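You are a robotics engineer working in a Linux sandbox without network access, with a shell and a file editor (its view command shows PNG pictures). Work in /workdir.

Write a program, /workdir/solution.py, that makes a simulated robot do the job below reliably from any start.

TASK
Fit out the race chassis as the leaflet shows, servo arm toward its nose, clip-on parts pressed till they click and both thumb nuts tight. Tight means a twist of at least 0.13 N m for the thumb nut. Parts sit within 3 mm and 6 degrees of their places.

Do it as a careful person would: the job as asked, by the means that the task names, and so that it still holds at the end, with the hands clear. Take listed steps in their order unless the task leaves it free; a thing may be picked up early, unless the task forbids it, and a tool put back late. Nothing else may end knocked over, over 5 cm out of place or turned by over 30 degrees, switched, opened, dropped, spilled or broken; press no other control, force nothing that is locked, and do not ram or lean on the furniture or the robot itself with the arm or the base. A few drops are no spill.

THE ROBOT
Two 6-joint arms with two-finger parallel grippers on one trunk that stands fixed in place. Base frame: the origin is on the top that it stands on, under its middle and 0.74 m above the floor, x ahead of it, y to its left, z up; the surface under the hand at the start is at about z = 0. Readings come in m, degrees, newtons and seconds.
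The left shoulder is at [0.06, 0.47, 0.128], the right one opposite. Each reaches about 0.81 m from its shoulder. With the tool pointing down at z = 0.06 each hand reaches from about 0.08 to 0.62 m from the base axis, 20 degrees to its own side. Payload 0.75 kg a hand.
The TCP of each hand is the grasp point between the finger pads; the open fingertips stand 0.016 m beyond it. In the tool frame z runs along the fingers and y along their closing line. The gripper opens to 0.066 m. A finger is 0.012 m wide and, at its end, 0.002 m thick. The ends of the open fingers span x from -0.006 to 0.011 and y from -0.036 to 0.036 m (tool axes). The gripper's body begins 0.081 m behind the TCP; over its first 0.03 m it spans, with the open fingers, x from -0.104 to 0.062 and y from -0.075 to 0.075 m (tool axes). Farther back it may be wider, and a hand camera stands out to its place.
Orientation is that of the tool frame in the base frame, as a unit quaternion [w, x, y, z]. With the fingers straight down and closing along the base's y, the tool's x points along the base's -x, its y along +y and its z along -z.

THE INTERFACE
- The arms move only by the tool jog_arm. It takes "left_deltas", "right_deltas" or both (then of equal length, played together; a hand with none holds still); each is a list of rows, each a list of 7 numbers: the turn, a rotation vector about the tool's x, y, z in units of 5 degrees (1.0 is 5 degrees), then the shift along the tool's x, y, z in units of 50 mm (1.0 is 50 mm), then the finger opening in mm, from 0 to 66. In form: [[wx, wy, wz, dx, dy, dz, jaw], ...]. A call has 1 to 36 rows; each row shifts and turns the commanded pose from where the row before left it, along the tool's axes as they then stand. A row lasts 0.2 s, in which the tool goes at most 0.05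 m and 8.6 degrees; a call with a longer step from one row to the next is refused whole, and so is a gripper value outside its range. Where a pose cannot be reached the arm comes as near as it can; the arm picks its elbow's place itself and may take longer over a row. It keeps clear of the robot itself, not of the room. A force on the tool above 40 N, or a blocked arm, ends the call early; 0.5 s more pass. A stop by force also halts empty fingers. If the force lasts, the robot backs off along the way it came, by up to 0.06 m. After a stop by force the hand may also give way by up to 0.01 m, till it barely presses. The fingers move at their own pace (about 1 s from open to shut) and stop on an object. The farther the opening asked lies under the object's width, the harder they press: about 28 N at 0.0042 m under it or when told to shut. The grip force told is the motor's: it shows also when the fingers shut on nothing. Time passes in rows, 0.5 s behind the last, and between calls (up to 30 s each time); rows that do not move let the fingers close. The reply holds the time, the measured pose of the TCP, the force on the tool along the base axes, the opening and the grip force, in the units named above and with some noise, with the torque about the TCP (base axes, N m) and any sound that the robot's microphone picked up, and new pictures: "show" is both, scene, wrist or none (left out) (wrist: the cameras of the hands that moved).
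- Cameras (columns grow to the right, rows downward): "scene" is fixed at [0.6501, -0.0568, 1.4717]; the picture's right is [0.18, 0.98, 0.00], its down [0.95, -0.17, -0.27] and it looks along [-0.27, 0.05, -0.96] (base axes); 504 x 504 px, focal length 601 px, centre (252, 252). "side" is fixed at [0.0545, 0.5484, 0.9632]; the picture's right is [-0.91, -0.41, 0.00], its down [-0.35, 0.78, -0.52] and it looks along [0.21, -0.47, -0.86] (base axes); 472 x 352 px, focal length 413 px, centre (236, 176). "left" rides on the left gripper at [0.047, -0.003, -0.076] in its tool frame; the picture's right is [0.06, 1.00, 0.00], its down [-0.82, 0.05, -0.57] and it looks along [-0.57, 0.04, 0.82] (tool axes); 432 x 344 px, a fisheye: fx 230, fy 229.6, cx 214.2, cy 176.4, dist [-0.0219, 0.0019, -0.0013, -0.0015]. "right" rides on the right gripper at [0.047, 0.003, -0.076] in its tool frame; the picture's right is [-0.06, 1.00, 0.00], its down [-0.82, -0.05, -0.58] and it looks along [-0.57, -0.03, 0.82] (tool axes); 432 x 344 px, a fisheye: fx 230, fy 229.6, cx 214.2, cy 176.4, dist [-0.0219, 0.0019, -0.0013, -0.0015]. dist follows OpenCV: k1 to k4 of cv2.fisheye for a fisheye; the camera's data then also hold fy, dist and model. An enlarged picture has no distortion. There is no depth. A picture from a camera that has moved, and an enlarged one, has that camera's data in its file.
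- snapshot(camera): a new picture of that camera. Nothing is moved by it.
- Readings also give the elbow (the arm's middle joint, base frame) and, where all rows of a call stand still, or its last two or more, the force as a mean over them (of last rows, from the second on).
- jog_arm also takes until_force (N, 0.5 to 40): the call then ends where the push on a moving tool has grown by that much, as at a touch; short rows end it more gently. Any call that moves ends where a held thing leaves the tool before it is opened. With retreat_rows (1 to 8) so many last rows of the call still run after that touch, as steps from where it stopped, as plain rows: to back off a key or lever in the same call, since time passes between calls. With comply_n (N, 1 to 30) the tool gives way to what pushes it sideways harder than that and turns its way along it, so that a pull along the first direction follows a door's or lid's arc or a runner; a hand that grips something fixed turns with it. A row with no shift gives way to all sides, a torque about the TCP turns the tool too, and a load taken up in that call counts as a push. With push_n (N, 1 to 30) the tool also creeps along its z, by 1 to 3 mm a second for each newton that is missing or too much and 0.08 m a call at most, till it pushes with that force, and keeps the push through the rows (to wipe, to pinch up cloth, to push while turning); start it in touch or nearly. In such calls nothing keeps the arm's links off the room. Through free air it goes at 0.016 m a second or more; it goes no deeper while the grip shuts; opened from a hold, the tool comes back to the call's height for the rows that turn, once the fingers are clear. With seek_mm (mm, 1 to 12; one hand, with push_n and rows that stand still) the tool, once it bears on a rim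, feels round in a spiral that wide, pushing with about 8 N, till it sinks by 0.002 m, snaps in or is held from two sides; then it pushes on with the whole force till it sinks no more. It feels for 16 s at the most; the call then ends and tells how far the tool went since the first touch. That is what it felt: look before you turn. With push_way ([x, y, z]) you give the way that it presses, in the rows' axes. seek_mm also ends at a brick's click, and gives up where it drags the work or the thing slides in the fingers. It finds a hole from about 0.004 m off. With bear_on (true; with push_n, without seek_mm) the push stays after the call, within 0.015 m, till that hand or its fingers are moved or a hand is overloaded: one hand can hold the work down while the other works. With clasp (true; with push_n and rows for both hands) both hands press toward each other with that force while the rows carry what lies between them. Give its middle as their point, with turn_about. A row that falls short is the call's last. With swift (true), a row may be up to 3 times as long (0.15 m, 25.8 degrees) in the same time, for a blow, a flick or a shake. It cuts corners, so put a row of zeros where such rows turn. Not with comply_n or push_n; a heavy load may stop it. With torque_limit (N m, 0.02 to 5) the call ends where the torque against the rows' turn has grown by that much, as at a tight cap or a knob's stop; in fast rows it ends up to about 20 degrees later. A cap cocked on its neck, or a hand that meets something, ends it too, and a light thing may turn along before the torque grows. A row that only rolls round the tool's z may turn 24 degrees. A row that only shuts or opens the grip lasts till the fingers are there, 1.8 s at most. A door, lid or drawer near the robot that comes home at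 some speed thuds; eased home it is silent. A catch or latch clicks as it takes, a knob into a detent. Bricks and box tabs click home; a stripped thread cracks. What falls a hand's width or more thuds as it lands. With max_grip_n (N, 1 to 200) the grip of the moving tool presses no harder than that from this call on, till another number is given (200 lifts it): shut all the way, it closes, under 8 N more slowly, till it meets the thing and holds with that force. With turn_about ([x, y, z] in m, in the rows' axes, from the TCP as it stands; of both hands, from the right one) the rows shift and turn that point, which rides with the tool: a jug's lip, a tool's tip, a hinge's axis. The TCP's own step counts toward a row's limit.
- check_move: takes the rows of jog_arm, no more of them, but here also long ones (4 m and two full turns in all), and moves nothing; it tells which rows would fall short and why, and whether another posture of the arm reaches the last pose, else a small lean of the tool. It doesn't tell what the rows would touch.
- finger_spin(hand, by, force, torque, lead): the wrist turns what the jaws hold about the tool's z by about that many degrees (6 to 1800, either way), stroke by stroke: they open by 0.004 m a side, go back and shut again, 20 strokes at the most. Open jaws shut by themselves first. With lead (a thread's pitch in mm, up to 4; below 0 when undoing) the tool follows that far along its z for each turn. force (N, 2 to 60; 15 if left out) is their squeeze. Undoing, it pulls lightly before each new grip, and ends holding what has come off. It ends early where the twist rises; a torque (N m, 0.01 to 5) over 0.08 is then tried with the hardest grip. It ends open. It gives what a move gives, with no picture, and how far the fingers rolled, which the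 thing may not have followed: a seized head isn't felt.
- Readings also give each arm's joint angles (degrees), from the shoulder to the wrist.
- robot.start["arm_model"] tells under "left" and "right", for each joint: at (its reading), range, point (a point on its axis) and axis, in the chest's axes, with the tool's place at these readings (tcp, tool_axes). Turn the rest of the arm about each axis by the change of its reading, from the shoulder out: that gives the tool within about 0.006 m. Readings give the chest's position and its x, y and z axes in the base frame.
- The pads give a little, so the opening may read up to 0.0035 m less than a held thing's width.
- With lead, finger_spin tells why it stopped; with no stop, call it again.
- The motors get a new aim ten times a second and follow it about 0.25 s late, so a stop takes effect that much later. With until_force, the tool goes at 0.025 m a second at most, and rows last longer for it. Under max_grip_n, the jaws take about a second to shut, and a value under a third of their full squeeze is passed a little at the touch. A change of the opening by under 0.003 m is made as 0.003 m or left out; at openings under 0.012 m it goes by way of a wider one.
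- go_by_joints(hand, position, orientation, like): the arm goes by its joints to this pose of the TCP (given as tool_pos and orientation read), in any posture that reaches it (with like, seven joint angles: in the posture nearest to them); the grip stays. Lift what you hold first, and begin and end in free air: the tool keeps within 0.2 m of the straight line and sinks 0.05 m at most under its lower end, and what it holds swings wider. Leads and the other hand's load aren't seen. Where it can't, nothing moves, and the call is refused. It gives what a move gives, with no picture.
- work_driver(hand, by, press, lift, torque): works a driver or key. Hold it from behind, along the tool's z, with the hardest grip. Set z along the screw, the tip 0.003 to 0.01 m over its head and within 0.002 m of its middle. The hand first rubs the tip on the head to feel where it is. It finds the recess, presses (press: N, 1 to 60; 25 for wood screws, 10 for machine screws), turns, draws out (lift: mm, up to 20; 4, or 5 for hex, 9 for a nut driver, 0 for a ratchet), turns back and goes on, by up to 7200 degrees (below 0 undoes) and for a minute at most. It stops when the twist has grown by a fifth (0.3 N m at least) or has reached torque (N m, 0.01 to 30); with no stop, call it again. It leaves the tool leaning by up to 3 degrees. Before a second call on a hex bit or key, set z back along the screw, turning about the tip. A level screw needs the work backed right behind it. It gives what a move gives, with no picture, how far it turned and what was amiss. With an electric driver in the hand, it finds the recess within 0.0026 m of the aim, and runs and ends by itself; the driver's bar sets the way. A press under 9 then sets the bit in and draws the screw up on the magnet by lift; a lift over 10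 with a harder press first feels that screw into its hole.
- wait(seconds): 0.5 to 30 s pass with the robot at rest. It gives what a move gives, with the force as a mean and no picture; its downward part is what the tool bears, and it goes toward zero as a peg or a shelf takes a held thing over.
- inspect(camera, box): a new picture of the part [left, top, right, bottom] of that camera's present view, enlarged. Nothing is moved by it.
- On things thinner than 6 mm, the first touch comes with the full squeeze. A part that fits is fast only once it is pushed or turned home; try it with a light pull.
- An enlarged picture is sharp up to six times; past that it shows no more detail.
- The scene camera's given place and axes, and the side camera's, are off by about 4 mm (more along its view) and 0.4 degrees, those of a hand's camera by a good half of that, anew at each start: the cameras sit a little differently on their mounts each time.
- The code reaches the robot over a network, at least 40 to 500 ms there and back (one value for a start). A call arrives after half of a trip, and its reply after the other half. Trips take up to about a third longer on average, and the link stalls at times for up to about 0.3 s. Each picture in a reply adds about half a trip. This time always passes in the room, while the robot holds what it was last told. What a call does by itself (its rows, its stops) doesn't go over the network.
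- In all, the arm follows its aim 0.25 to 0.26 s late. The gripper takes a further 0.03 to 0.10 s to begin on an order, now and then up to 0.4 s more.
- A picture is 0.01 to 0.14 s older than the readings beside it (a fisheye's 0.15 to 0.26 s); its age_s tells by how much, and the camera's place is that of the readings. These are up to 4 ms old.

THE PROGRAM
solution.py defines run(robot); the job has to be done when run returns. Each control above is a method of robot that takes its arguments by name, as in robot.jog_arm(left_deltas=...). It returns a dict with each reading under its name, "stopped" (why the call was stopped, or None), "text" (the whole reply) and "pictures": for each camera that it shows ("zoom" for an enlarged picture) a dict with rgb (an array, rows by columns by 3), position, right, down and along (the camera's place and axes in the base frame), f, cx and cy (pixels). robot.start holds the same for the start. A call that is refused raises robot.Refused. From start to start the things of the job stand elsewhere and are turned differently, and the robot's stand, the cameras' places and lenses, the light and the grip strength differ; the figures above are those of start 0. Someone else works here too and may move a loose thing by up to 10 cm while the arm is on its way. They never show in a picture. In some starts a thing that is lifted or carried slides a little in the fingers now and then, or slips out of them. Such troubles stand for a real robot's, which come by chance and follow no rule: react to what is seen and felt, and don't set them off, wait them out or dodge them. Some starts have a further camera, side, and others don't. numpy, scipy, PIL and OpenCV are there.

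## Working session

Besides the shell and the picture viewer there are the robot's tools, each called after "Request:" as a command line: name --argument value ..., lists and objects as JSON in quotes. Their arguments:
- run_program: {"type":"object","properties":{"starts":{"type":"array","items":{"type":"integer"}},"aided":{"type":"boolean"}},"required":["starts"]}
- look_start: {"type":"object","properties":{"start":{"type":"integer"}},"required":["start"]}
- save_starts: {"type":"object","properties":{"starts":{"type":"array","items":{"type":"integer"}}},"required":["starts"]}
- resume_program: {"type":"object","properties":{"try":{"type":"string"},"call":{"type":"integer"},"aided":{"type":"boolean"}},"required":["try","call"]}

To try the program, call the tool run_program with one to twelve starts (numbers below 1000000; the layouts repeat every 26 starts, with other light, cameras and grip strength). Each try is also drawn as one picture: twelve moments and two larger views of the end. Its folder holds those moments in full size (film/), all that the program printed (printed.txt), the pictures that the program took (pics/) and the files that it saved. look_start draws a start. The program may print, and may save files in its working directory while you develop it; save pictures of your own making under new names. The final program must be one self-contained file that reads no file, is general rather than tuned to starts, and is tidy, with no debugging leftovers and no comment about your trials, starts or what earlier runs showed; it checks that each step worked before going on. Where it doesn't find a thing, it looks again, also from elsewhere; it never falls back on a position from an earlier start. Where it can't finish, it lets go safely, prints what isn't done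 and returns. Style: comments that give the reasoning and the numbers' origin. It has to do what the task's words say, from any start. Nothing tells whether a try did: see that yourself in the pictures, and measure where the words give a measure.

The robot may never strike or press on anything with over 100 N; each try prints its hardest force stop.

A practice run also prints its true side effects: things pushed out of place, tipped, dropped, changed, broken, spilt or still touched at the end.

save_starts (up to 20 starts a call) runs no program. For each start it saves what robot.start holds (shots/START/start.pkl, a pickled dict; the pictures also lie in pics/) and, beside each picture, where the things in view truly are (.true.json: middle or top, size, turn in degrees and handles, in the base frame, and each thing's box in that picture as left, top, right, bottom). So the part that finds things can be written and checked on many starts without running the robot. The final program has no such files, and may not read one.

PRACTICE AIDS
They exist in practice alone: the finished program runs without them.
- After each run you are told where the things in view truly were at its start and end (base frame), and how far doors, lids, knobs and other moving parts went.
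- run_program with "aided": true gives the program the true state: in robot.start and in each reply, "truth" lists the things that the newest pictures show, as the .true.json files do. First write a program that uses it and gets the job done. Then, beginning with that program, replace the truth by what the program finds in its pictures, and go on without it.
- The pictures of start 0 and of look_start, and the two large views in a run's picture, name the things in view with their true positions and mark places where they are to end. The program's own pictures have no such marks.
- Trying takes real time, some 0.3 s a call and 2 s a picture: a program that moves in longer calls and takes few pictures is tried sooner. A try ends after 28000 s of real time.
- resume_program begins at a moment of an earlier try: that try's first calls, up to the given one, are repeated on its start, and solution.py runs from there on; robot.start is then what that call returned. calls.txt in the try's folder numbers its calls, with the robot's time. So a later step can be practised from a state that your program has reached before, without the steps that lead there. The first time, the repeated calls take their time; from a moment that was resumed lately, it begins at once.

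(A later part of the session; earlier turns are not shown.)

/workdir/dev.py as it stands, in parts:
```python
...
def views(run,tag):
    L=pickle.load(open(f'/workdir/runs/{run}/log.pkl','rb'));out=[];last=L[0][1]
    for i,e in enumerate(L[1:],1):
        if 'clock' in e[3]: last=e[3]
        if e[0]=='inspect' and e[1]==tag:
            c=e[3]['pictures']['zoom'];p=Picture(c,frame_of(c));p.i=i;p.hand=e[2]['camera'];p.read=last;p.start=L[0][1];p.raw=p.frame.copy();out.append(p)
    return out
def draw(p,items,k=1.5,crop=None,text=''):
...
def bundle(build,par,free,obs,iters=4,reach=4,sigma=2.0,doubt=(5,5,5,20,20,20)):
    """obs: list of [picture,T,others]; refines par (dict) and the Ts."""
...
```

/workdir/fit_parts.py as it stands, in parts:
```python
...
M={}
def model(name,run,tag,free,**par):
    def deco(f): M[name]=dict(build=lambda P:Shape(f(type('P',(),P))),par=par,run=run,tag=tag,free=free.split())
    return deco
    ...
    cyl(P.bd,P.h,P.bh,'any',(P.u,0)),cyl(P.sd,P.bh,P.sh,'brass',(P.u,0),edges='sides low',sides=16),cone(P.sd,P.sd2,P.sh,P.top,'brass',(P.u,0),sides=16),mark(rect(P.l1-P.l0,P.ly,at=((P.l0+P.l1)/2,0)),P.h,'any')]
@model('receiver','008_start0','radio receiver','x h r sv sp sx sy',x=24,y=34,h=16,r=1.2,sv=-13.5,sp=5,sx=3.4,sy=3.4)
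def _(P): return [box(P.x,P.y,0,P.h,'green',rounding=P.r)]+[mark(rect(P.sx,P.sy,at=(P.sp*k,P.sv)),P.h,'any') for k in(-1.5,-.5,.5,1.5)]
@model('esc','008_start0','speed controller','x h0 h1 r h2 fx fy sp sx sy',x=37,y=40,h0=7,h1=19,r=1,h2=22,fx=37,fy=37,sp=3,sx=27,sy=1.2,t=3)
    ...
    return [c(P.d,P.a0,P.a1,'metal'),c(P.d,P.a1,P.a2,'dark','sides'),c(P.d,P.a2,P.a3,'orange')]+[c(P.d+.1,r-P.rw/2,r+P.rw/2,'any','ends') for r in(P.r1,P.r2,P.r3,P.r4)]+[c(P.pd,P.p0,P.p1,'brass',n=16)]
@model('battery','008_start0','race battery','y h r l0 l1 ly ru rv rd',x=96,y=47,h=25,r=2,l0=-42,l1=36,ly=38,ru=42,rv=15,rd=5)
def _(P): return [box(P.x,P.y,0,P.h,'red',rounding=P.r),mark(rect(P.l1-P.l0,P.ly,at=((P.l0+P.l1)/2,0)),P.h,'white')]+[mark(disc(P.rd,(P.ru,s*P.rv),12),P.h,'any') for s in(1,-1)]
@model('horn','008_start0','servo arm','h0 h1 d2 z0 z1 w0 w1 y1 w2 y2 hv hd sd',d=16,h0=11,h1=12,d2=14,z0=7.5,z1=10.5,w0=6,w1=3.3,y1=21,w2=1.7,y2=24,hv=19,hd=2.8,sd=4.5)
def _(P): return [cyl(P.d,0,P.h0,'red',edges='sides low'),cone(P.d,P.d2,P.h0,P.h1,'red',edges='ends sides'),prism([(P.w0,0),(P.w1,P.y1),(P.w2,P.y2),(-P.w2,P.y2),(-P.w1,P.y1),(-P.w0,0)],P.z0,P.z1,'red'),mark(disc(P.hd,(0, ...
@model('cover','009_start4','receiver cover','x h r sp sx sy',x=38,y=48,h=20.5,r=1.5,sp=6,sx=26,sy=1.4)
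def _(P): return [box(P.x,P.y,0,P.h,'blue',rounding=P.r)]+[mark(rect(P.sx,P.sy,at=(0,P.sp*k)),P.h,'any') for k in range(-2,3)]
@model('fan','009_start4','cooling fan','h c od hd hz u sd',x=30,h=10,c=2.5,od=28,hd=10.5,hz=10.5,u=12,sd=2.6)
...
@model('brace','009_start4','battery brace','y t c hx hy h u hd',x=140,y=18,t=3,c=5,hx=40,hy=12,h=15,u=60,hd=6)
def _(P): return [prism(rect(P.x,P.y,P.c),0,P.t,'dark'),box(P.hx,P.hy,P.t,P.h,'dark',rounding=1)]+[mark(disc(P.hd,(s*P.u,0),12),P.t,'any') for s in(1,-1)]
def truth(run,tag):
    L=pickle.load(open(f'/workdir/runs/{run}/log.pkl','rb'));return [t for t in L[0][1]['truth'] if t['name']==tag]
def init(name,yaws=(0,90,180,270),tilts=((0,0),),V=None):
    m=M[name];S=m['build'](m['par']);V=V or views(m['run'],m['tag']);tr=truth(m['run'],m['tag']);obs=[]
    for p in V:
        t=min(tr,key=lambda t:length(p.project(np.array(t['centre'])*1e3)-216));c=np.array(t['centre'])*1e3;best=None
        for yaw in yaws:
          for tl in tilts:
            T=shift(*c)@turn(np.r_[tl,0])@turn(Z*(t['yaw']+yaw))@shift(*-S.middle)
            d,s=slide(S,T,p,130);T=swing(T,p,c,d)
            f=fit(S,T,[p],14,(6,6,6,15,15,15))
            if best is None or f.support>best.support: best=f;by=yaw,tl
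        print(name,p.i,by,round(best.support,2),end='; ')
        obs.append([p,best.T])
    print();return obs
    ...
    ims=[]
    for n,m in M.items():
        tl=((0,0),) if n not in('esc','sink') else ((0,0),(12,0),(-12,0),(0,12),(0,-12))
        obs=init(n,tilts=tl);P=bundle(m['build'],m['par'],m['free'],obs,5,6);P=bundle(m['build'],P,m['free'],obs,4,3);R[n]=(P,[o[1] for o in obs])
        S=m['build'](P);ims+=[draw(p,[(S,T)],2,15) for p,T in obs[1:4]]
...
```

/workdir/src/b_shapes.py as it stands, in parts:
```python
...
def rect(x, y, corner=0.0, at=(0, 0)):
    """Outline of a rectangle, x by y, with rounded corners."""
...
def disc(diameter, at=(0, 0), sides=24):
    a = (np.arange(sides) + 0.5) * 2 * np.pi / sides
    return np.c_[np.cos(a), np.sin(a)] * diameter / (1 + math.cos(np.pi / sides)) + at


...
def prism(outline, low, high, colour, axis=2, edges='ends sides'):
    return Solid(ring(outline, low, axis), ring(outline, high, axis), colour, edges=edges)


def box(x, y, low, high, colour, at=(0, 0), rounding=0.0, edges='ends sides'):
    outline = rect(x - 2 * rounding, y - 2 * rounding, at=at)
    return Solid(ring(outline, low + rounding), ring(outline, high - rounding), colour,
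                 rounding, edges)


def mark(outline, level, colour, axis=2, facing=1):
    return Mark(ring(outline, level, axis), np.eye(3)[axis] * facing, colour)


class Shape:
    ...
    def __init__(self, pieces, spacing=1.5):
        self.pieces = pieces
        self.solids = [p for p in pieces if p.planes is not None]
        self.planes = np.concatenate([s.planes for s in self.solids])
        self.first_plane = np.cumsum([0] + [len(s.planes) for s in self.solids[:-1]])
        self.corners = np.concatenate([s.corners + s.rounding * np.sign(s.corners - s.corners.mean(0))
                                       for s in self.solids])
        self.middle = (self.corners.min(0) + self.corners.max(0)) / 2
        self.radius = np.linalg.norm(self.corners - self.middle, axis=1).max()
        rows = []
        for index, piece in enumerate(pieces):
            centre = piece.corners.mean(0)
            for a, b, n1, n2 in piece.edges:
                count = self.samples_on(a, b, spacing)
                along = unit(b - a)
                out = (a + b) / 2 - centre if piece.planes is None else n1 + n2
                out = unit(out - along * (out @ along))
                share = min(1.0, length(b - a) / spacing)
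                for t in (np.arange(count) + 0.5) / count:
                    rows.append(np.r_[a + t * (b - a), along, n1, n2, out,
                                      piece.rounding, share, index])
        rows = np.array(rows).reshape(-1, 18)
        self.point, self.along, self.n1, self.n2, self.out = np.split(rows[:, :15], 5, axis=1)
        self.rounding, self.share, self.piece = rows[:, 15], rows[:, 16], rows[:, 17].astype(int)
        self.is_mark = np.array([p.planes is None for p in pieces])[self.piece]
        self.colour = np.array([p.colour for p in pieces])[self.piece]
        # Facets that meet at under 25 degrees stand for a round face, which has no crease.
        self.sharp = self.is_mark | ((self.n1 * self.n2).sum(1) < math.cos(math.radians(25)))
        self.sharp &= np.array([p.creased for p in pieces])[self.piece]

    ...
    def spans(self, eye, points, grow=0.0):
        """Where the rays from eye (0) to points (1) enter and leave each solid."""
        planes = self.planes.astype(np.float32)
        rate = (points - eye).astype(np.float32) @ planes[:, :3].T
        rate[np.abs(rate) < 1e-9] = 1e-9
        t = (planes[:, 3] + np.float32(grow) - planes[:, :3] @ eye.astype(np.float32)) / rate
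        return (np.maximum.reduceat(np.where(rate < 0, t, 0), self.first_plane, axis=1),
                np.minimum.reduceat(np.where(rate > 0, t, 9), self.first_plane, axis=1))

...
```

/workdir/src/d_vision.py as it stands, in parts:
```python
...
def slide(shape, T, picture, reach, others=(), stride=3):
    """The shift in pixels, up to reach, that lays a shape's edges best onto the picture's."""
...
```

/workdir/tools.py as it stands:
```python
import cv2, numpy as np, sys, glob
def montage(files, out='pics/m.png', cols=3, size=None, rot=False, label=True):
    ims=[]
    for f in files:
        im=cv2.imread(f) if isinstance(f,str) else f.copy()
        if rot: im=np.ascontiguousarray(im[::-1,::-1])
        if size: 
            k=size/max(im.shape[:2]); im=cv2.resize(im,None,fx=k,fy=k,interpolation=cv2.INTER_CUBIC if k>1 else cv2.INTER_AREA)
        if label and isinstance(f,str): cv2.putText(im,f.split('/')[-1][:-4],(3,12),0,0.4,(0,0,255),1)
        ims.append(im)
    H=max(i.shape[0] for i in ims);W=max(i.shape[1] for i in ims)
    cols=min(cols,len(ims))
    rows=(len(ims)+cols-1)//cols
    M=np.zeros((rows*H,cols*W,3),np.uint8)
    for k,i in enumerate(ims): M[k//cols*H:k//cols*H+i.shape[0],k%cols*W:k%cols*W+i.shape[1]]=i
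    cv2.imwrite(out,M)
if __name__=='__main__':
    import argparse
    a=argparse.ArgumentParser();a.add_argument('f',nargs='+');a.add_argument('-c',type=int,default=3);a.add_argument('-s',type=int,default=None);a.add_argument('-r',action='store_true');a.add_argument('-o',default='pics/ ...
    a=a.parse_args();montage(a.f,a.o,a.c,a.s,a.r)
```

View /workdir/pics/m.png

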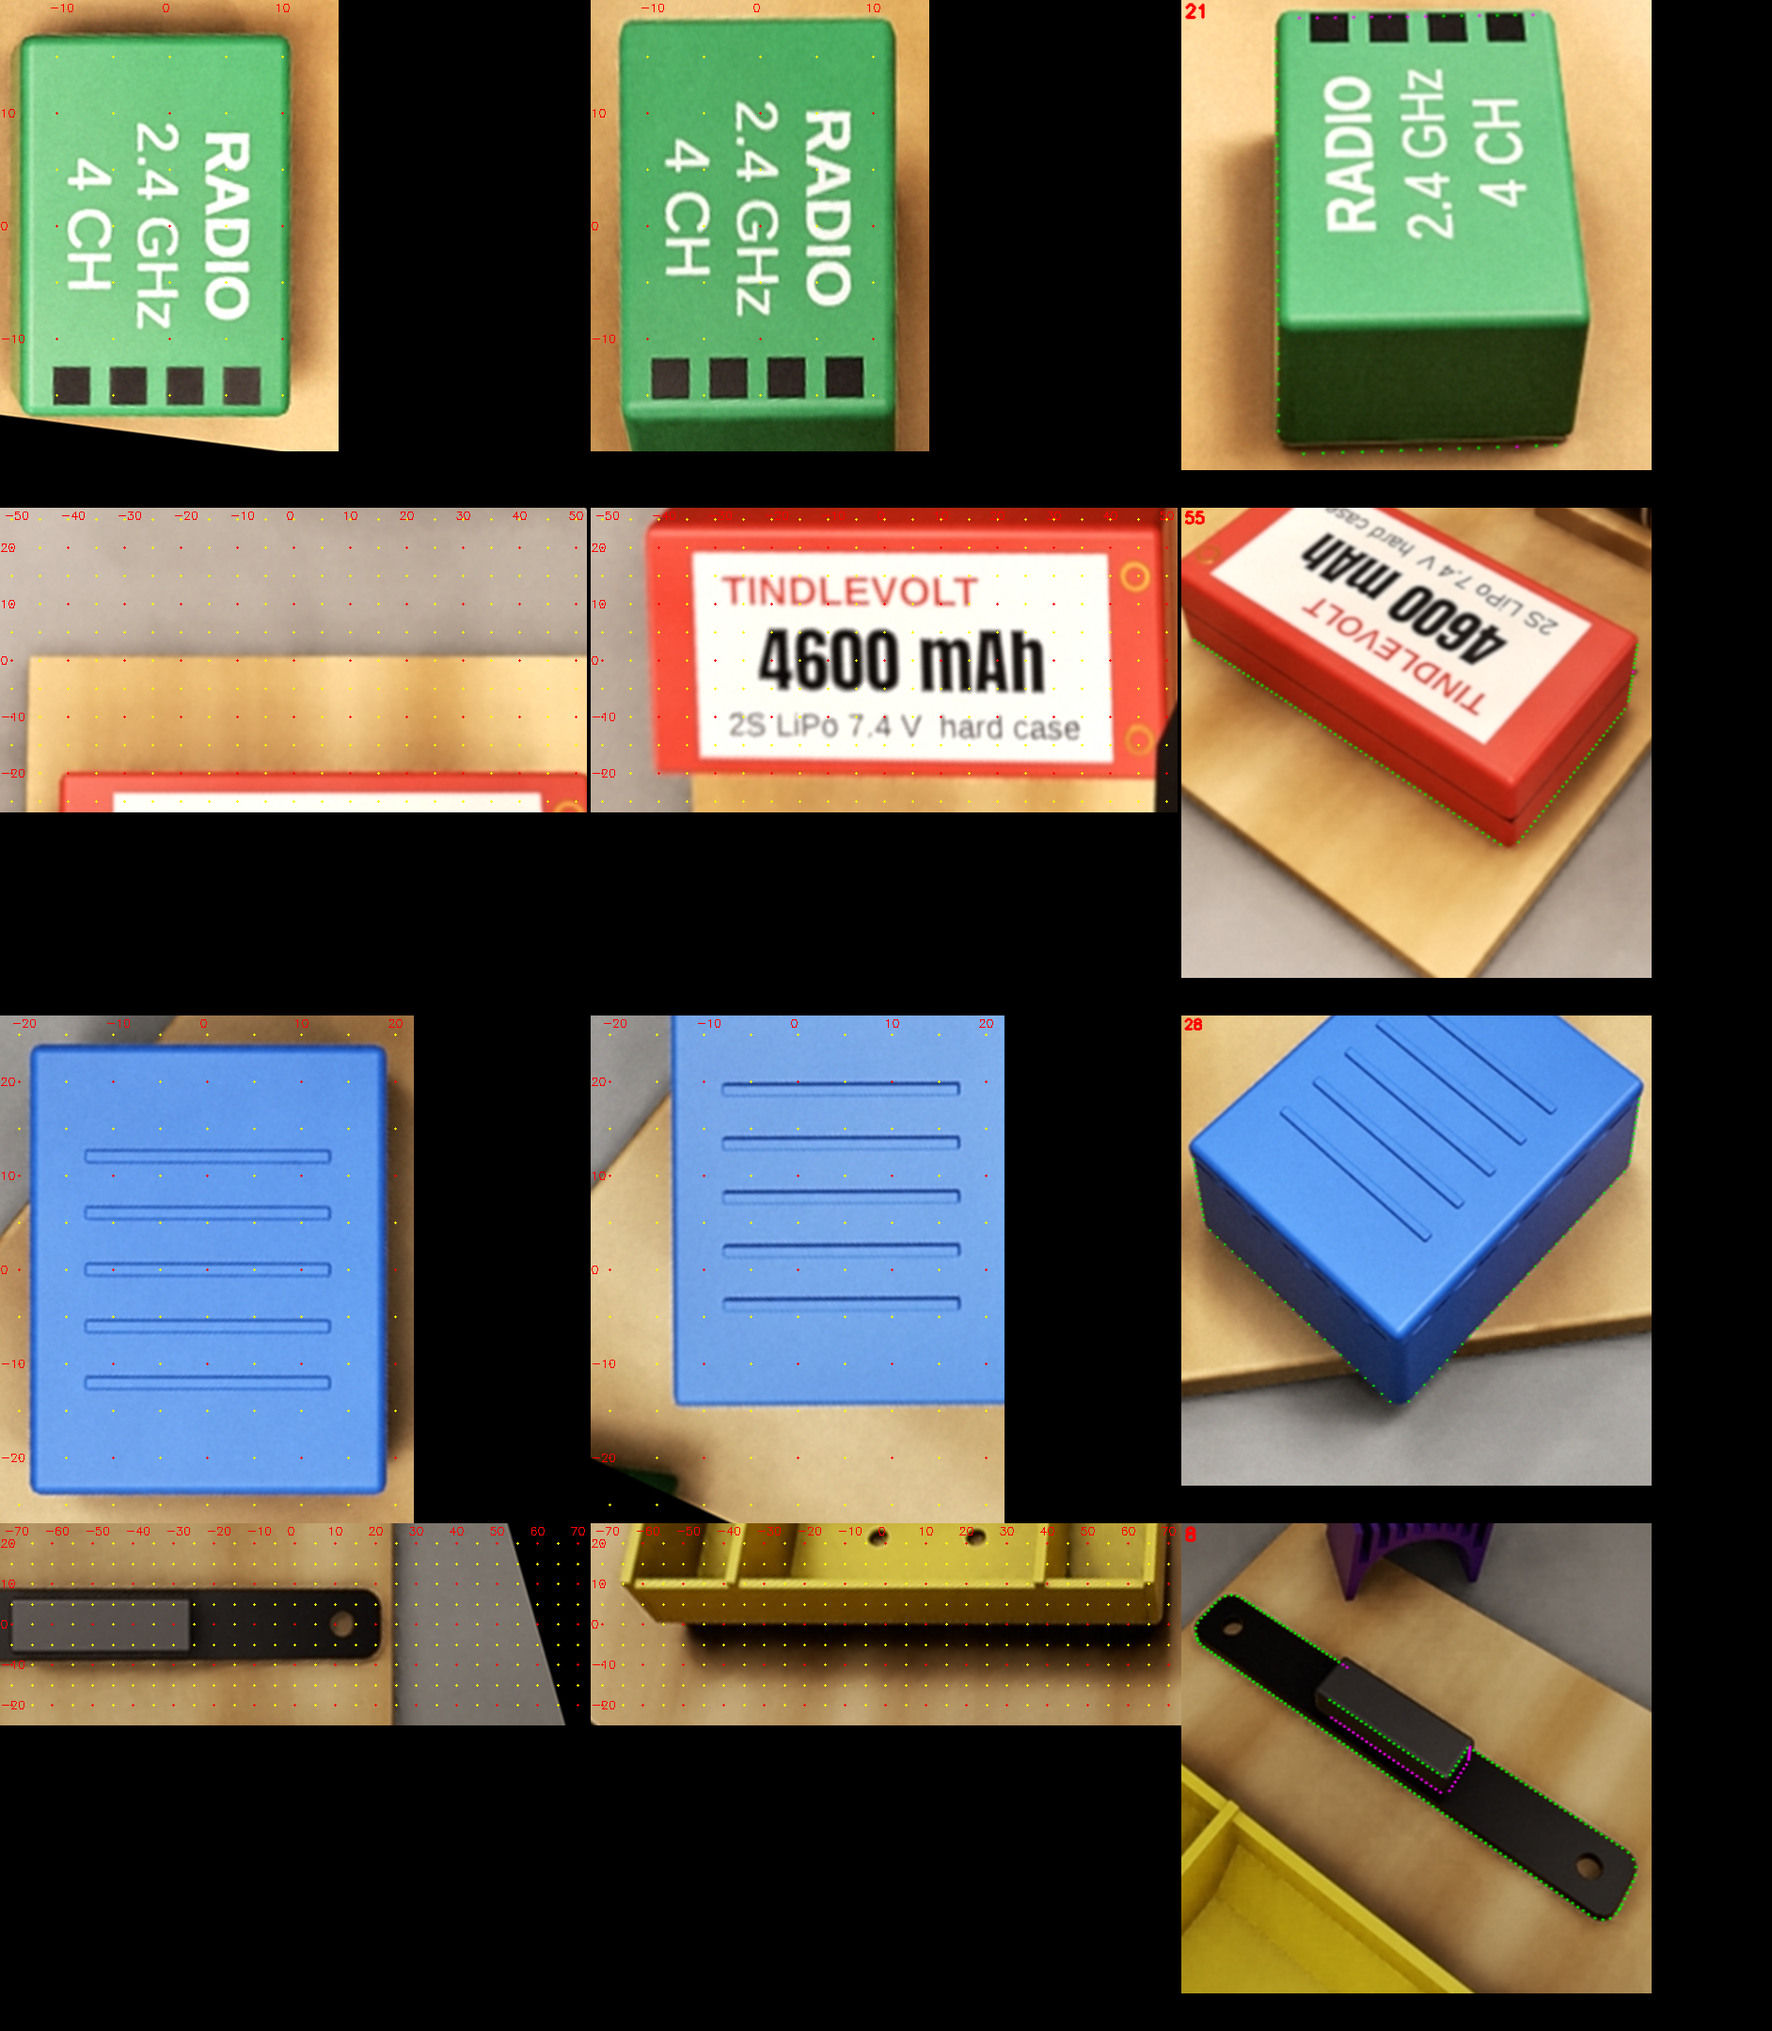

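```bash
cd /workdir && python - <<'E'
s=open('src/b_shapes.py').read()
s=s.replace("""        self.first_plane = np.cumsum([0] + [len(s.planes) for s in self.solids[:-1]])
""","""        self.first_plane = np.cumsum([0] + [len(s.planes) for s in self.solids[:-1]])
        # For lines of sight, a rounded solid counts as the largest sharp one that fits in it.
        self.cores = self.planes.astype(np.float32)
        self.cores[:, 3] -= np.concatenate([[0.43 * s.rounding] * len(s.planes) for s in self.solids])
""").replace("""        planes = self.planes.astype(np.float32)
        rate =""","""        planes = self.cores
        rate =""")
open('src/b_shapes.py','w').write(s)
s=open('fit_parts.py').read()
s=s.replace("'x h r sv sp sx sy',x=24,y=34,h=16,r=1.2,sv=-13.5,sp=5,sx=3.4,sy=3.4","'x h r sv sp sx sy',x=24,y=34,h=16,r=1.2,sv=-14,sp=5,sx=3.3,sy=3.3")
s=s.replace("box(P.x,P.y,0,P.h,'green',rounding=P.r)","box(P.x,P.y,0,P.h,'green',rounding=P.r,edges=OUT)").replace("box(P.x,P.y,0,P.h,'red',rounding=P.r)","box(P.x,P.y,0,P.h,'red',rounding=P.r,edges=OUT)").replace("box(P.x,P.y,0,P.h,'blue',rounding=P.r)","box(P.x,P.y,0,P.h,'blue',rounding=P.r,edges=OUT)").replace("M={}","M={};OUT='ends sides outline'")
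s=s.replace("l0=-42,l1=36,ly=38,ru=42,rv=15,rd=5","l0=-39,l1=38,ly=39.5,ru=42.5,rv=15.5,rd=5").replace("'y h r l0 l1 ly ru rv rd'","'y h r l0 l1 ly ru rv'")
s=s.replace("h=20.5,r=1.5,sp=6,sx=26,sy=1.4","h=20.6,r=1,sp=6,sx=26,sy=1.2").replace("P.h,'any') for k in range(-2,3)]","P.h+.3,'any') for k in range(-2,3)]")
s=s.replace("prism(rect(P.x,P.y,P.c),0,P.t,'dark'),box","prism(rect(P.x,P.y,P.c),0,P.t,'dark',edges=OUT),box")
s=s.replace("h0=11,h1=12,d2=14,z0=7.5,z1=10.5,w0=6,w1=3.3,y1=21,w2=1.7,y2=24","h0=12,h1=13,d2=14,z0=7,z1=11,w0=6,w1=3.1,y1=22,w2=1.7,y2=24")
s=s.replace("def init(name,yaws=(0,90,180,270)","def init(name,yaws=(90,)")
s=s.replace("d,s=slide(S,T,p,130);","d,s=slide(S,T,p,min(130,int(p.f*.075)));")
s=s.replace("ar=18.3","ar=19.4").replace("    for n,m in M.items():\n","    for n,m in M.items():\n        if len(sys.argv)>1 and n not in sys.argv: continue\n")
open('fit_parts.py','w').write(s)
E
export OMP_NUM_THREADS=1 OPENBLAS_NUM_THREADS=1; time python fit_parts.py servo receiver esc battery cover brace horn
```

```text
servo 5 (90, (0, 0)) 0.3; servo 7 (90, (0, 0)) 0.7; servo 9 (90, (0, 0)) 0.74; servo 11 (90, (0, 0)) 0.72; servo 14 (90, (0, 0)) 0.26; 
support 0.59 min 0.26 rms 0.57 y=19.85 h=36.20 r=0.44 b0=9.89 b1=25.08 ex=54.61 ey=18.29 e0=26.45 e1=28.69 u=10.06 bd=15.16 bh=39.19 sd=6.04 sh=42.83(~0.6) sd2=4.45 l0=-18.36 l1=-0.01 ly=17.60
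support 0.59 min 0.26 rms 0.51 y=19.88 h=36.20 r=0.61 b0=9.86 b1=24.96 ex=54.65 ey=18.22 e0=26.44 e1=28.68 u=10.13 bd=15.06 bh=39.11 sd=5.86 sh=42.64(~0.5) sd2=4.55 l0=-18.36 l1=-0.03 ly=17.44
receiver 17 (90, (0, 0)) 0.89; receiver 19 (90, (0, 0)) 0.86; receiver 21 (90, (0, 0)) 0.87; receiver 23 (90, (0, 0)) 0.71; receiver 26 (90, (0, 0)) 0.44; 
support 0.78 min 0.45 rms 0.47 x=24.28 h=17.05 r=1.18 sv=-14.16 sp=5.08 sx=3.29 sy=3.43
support 0.78 min 0.45 rms 0.41 x=24.26 h=17.07 r=1.25 sv=-14.17 sp=5.07 sx=3.29 sy=3.44
esc 29 (90, (0, 12)) 0.77; esc 31 (90, (0, 12)) 0.68; esc 33 (90, (-12, 0)) 0.71; esc 36 (90, (0, 12)) 0.7; 
support 0.76 min 0.74 rms 0.42 x=36.82 h0=7.73 h1=18.62 r=0.06 h2=21.49 fx=36.91 fy=37.16 sp=3.02 sx=28.28 sy=1.27
support 0.77 min 0.75 rms 0.34 x=36.89 h0=7.73 h1=18.59 r=0.13 h2=21.35 fx=36.91 fy=37.05 sp=3.02 sx=28.21 sy=1.26
battery 51 (90, (0, 0)) 0.55; battery 53 (90, (0, 0)) 0.64; battery 55 (90, (0, 0)) 0.65; battery 57 (90, (0, 0)) 0.85; battery 60 (90, (0, 0)) 0.85; 
support 0.71 min 0.56 rms 0.33 y=47.29 h=24.83 r=1.71 l0=-38.66 l1=37.72 ly=39.00 ru=43.18 rv=15.89
support 0.72 min 0.56 rms 0.28 y=47.09 h=24.71 r=1.64 l0=-38.63 l1=37.79 ly=39.02 ru=43.18 rv=15.69
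horn 85 (90, (0, 0)) 0.81; horn 87 (90, (0, 0)) 0.69; horn 89 (90, (0, 0)) 0.73; horn 91 (90, (0, 0)) 0.81; horn 93 (90, (0, 0)) 0.79; 
support 0.83 min 0.78 rms 0.48 h0=12.10 h1=12.99 d2=14.00 z0=7.16 z1=10.96 w0=5.92 w1=3.11 y1=22.07 w2=0.15 y2=23.88 hv=19.50 hd=2.69 sd=4.81
support 0.83 min 0.78 rms 0.43 h0=12.02 h1=12.91 d2=14.01 z0=7.07 z1=10.92 w0=5.88 w1=3.10 y1=22.01 w2=0.17 y2=23.81 hv=19.48 hd=2.73 sd=4.80
cover 24 (90, (0, 0)) 0.88; cover 26 (90, (0, 0)) 0.67; cover 28 (90, (0, 0)) 0.69; cover 30 (90, (0, 0)) 0.75; cover 32 (90, (0, 0)) 0.71; 
support 0.83 min 0.80 rms 0.44 x=37.92 h=22.64 r=-0.91 sp=6.10 sx=27.11 sy=0.81
support 0.77 min 0.66 rms 0.51 x=38.35 h=23.02 r=-1.05 sp=6.18 sx=27.29 sy=0.60
brace 4 (90, (0, 0)) 0.84; brace 6 (90, (0, 0)) 0.72; brace 8 (90, (0, 0)) 0.65; brace 10 (90, (0, 0)) 0.7; brace 12 (90, (0, 0)) 0.7; 
support 0.75 min 0.73 rms 0.43 y=18.50 t=2.61(~0.3) c=5.11(~0.3) hx=42.88 hy=13.47 h=15.44(~0.3) u=59.40 hd=5.44
support 0.75 min 0.74 rms 0.30 y=18.02 t=3.52 c=4.71 hx=43.23 hy=13.55 h=15.20(~0.3) u=59.87 hd=6.42
real	0m15.535s
user	0m15.084s
sys	0m0.642s
```

View /workdir/pics/m.png

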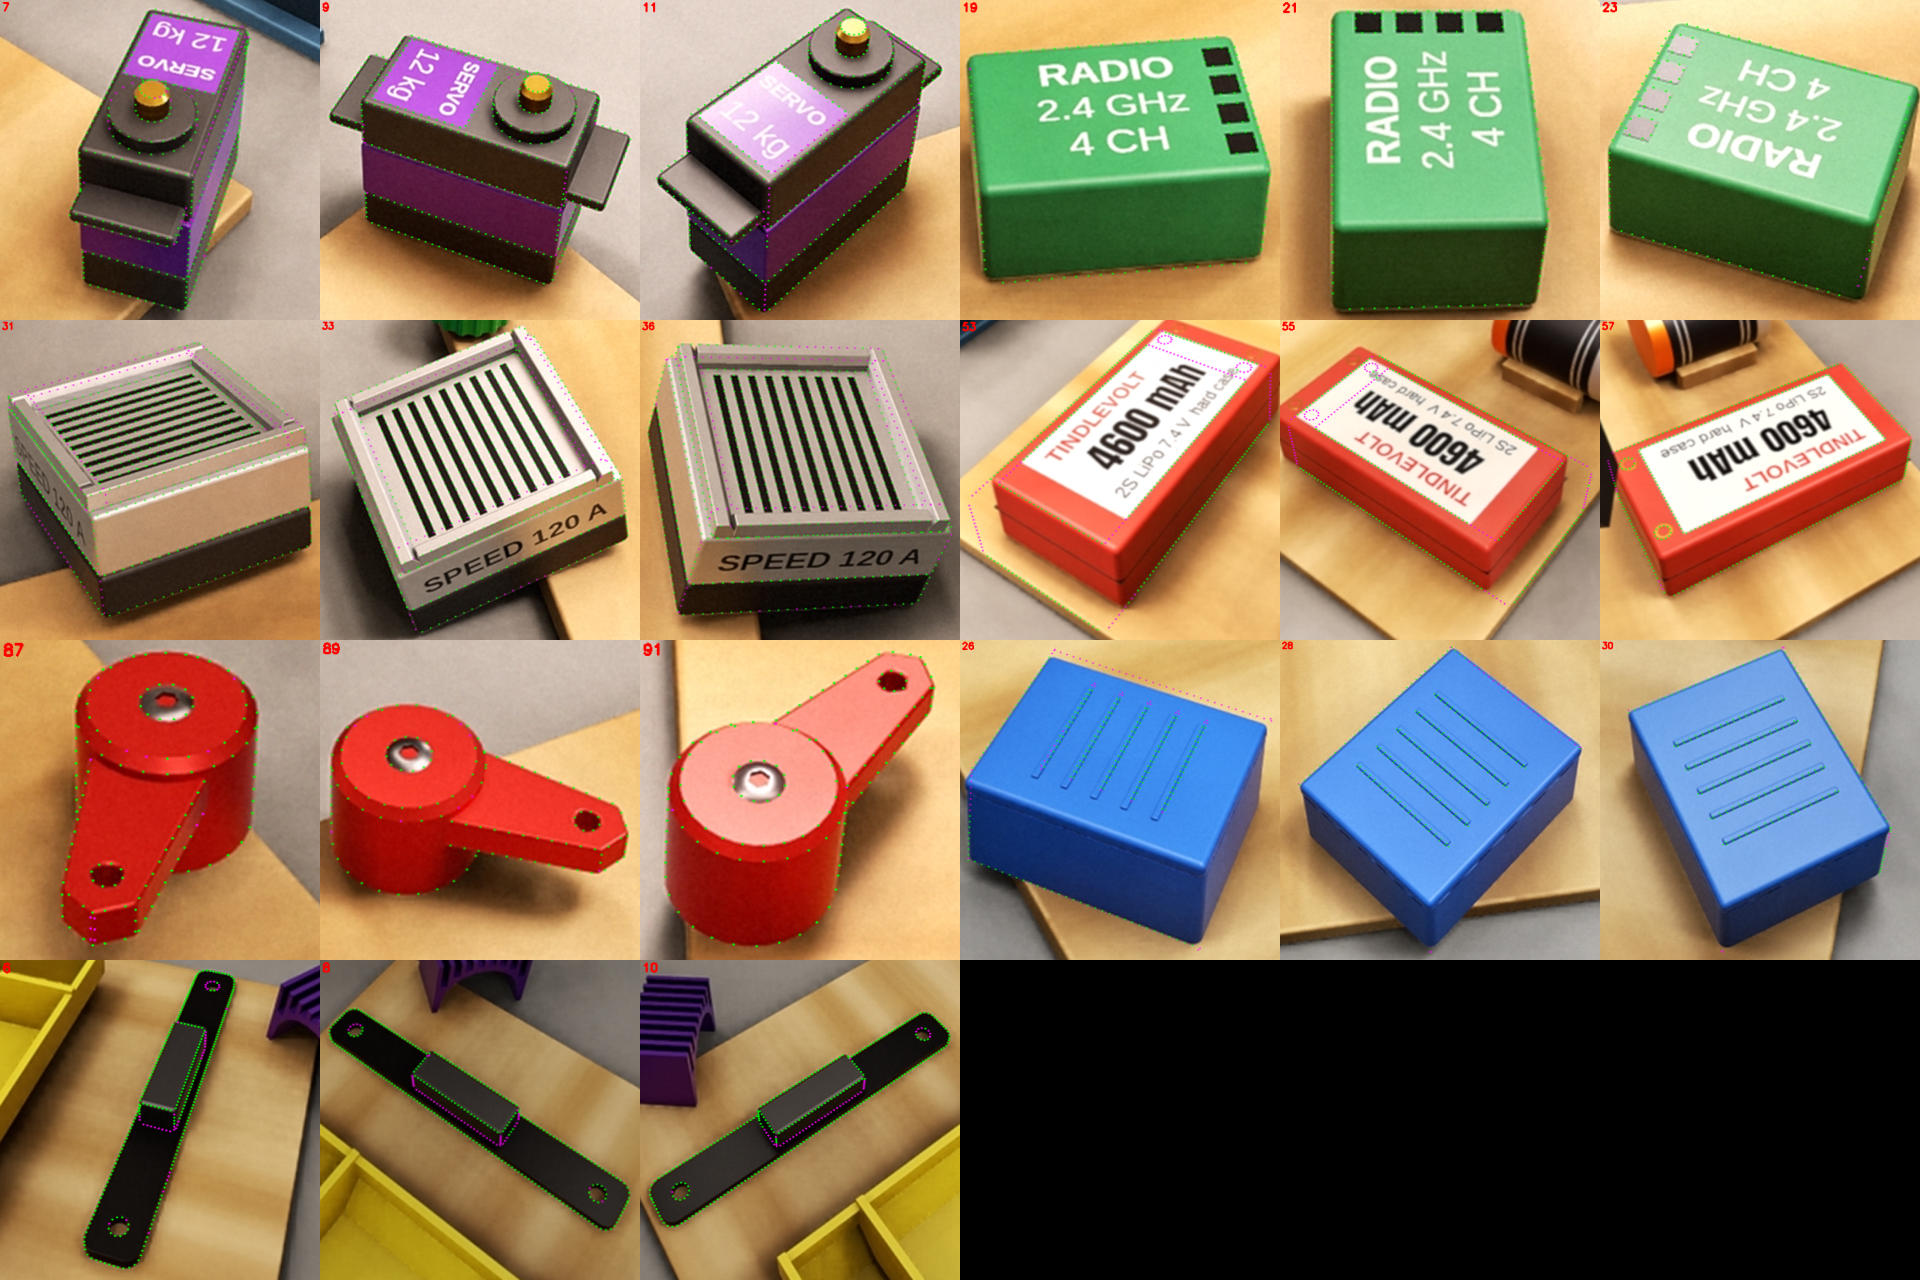

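```bash
cd /workdir && python - <<'E'
from dev import *
V=views('009_start4','buggy wing')+views('009_start4','battery brace')
ims=[]
for p in V:
    if p.i in(14,16,20,22,8,12):
        hsv=cv2.cvtColor(p.rgb,cv2.COLOR_RGB2HSV);m=(hsv[...,0]>23)&(hsv[...,0]<33)&(hsv[...,1]>150)
        n,l,st,c=cv2.connectedComponentsWithStats(m.astype('u1'));k=st[1:,4].argmax()+1;x,y,w,h=st[k,:4];r=max(w,h)//2+12
        ims.append(cv2.getRectSubPix(p.rgb[...,::-1].copy(),(int(2*r),int(2*r)),(float(x+w/2),float(y+h/2)))[::-1,::-1])
montage(ims,cols=3,size=600)
E
```

```text
(no output)
```

View /workdir/pics/m.png

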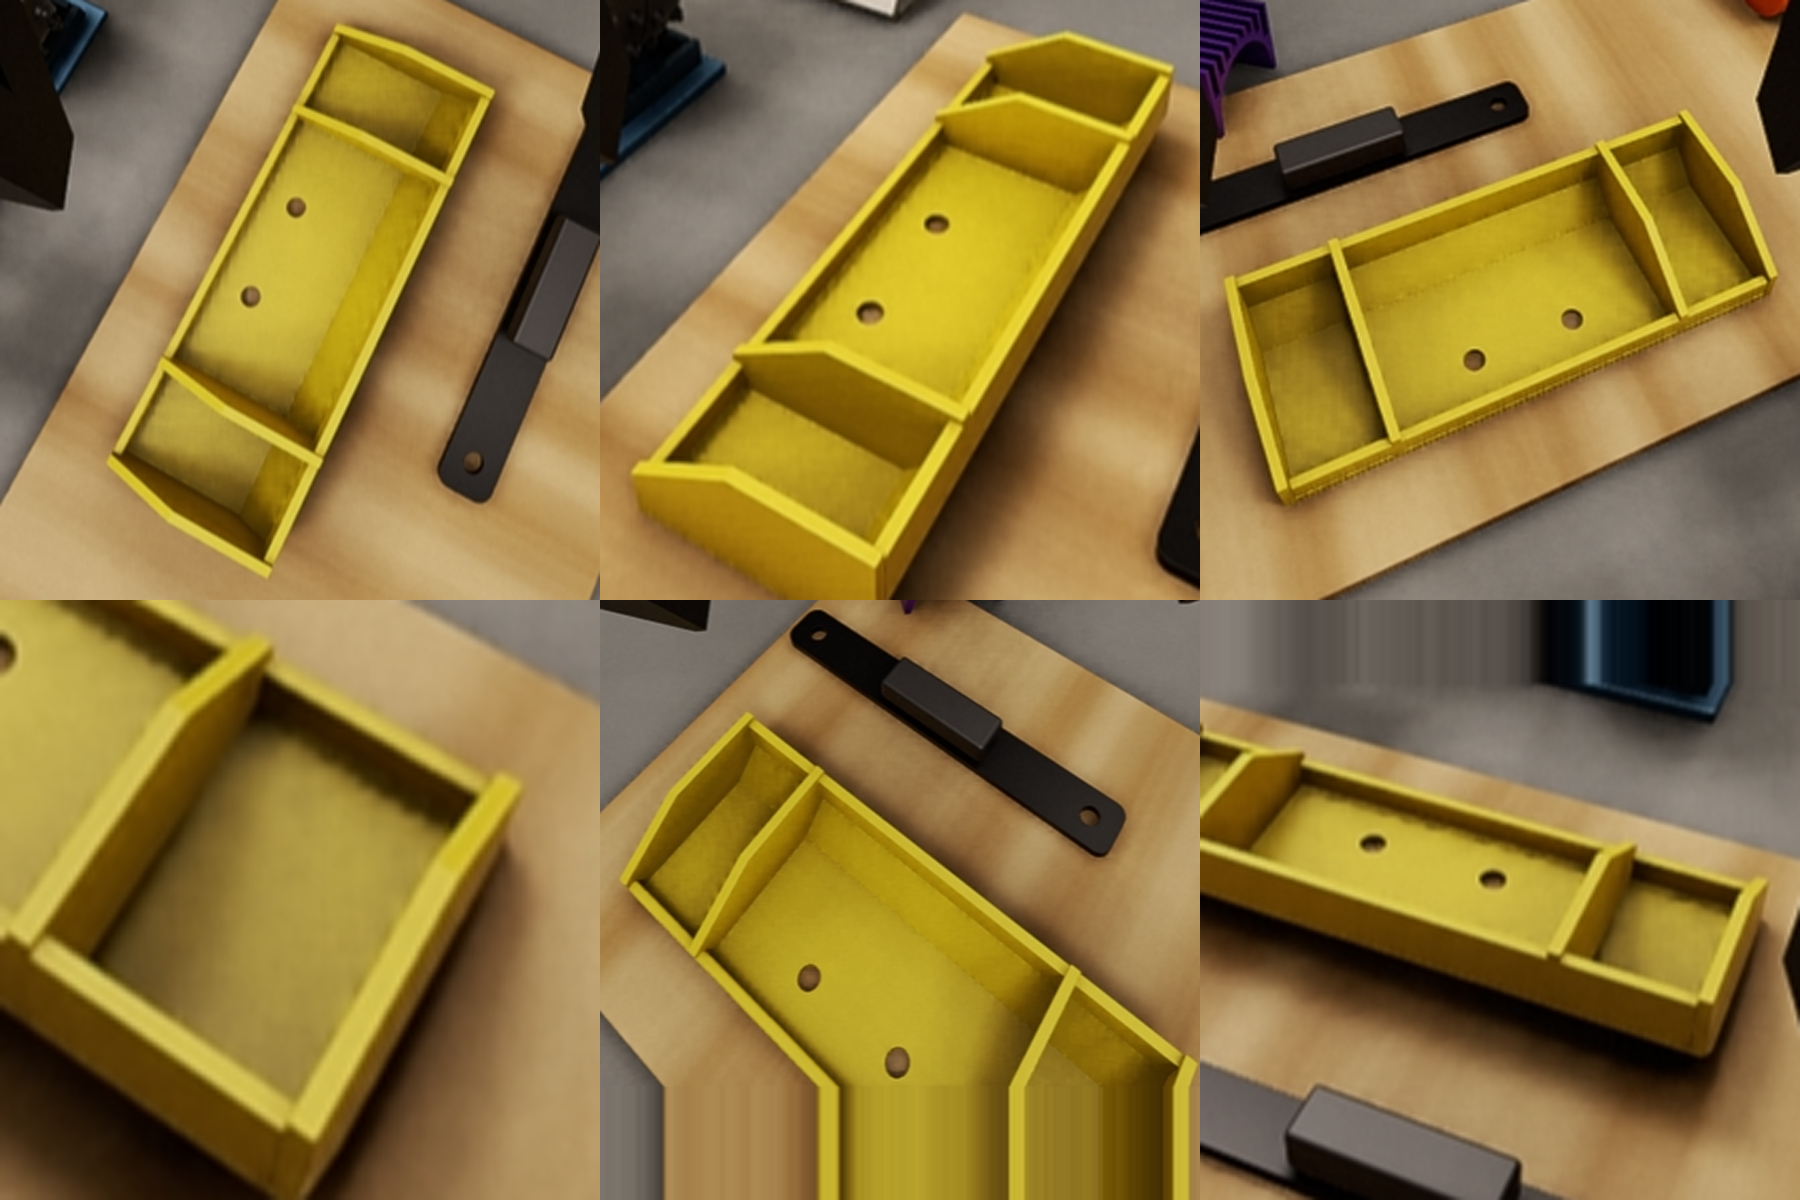

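```bash
cd /workdir && cat > t5.py <<'E'
from fit_parts import *
@model('wing','009_start4','buggy wing','yf yr ym zr hf hr t ft pf yk top xr rf rk rtop hd lt ptr',x=154,yf=16,yr=-40,ym=-24,zr=10,hf=12,hr=26,t=3,ft=2.5,pf=15,yk=-2,top=28,xr=44,rf=15,rk=-2,rtop=28,hd=6.4,lt=3,u=16,ptr=28)
def _(P):
    w=P.x/2-P.t
    out=[prism([(P.yf,0),(P.yf,P.ft),(P.ym,P.ft),(P.ym,0)],-w,w,'yellow',0,OUT),prism([(P.yf,0),(P.yf,P.hf),(P.yf-P.lt,P.hf),(P.yf-P.lt,0)],-w,w,'yellow',0,'sides'),
      prism([(P.ym,0),(P.ym,P.ft),(P.yr,P.zr+P.ft),(P.yr,P.zr)],-w,w,'yellow',0,OUT),prism([(P.yr,P.zr),(P.yr,P.hr),(P.yr+P.lt,P.hr),(P.yr+P.lt,P.zr)],-w,w,'yellow',0,'sides')]
    for s in(1,-1):
        out.append(prism([(P.yf,0),(P.yf,P.pf),(P.yk,P.top),(P.yr,P.ptr),(P.yr,P.zr),(P.ym,0)],s*w,s*P.x/2,'yellow',0))
        out.append(prism([(P.yf,0),(P.yf,P.rf),(P.rk,P.rtop),(P.yr,P.rtop),(P.yr,P.zr),(P.ym,0)],s*P.xr-P.t/2,s*P.xr+P.t/2,'yellow',0))
        out.append(mark(disc(P.hd,(s*P.u,0),12),P.ft,'any'))
    return out
m=M['wing'];V=views('009_start4','buggy wing')
obs=init('wing',(90,270),V=V)
P=bundle(m['build'],m['par'],m['free'],obs,6,8,3)
P=bundle(m['build'],P,m['free'],obs,6,5);P=bundle(m['build'],P,m['free'],obs,4,3)
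S=m['build'](P);pickle.dump((P,[o[1] for o in obs]),open('wing.pkl','wb'))
V=views('010_start4','other')
montage([draw(p,[(S,T)],2,15) for p,T in obs]+[np.ascontiguousarray(p.rgb[::-1,::-1,::-1]) for p in V if p.i in(27,30,32,34,35,37,43)],cols=4,size=480)
E
python t5.py
```

```text
wing 14 (90, (0, 0)) 0.65; wing 16 (90, (0, 0)) 0.65; wing 18 (90, (0, 0)) 0.71; wing 20 (90, (0, 0)) 0.68; wing 22 (90, (0, 0)) 0.6; 
support 0.71 min 0.62 rms 0.55 yf=13.92 yr=-41.43 ym=-29.65 zr=14.82 hf=14.36 hr=27.01(~0.3) t=0.09 ft=4.48 pf=17.45 yk=-8.88(~0.4) top=31.00 xr=45.27 rf=17.52(~0.3) rk=-7.85(~0.4) rtop=30.61(~0.3) hd=6.54 lt=0.14 ptr=30.21(~0.3)
support 0.73 min 0.68 rms 0.52 yf=14.05 yr=-41.87 ym=-29.78 zr=16.49 hf=14.67 hr=29.06(~0.3) t=-0.18 ft=5.33 pf=17.98 yk=-8.99(~0.4) top=31.36 xr=45.10 rf=18.06 rk=-8.79(~0.4) rtop=31.26 hd=6.23 lt=-0.04 ptr=30.73(~0.3)
support 0.73 min 0.68 rms 0.46 yf=13.91 yr=-42.01 ym=-29.98 zr=16.06 hf=14.65 hr=28.59(~0.3) t=-0.14 ft=5.33 pf=17.90 yk=-9.35(~0.4) top=31.38 xr=45.14 rf=18.14 rk=-8.41(~0.3) rtop=31.11 hd=5.95 lt=-0.08 ptr=30.17(~0.3)
```

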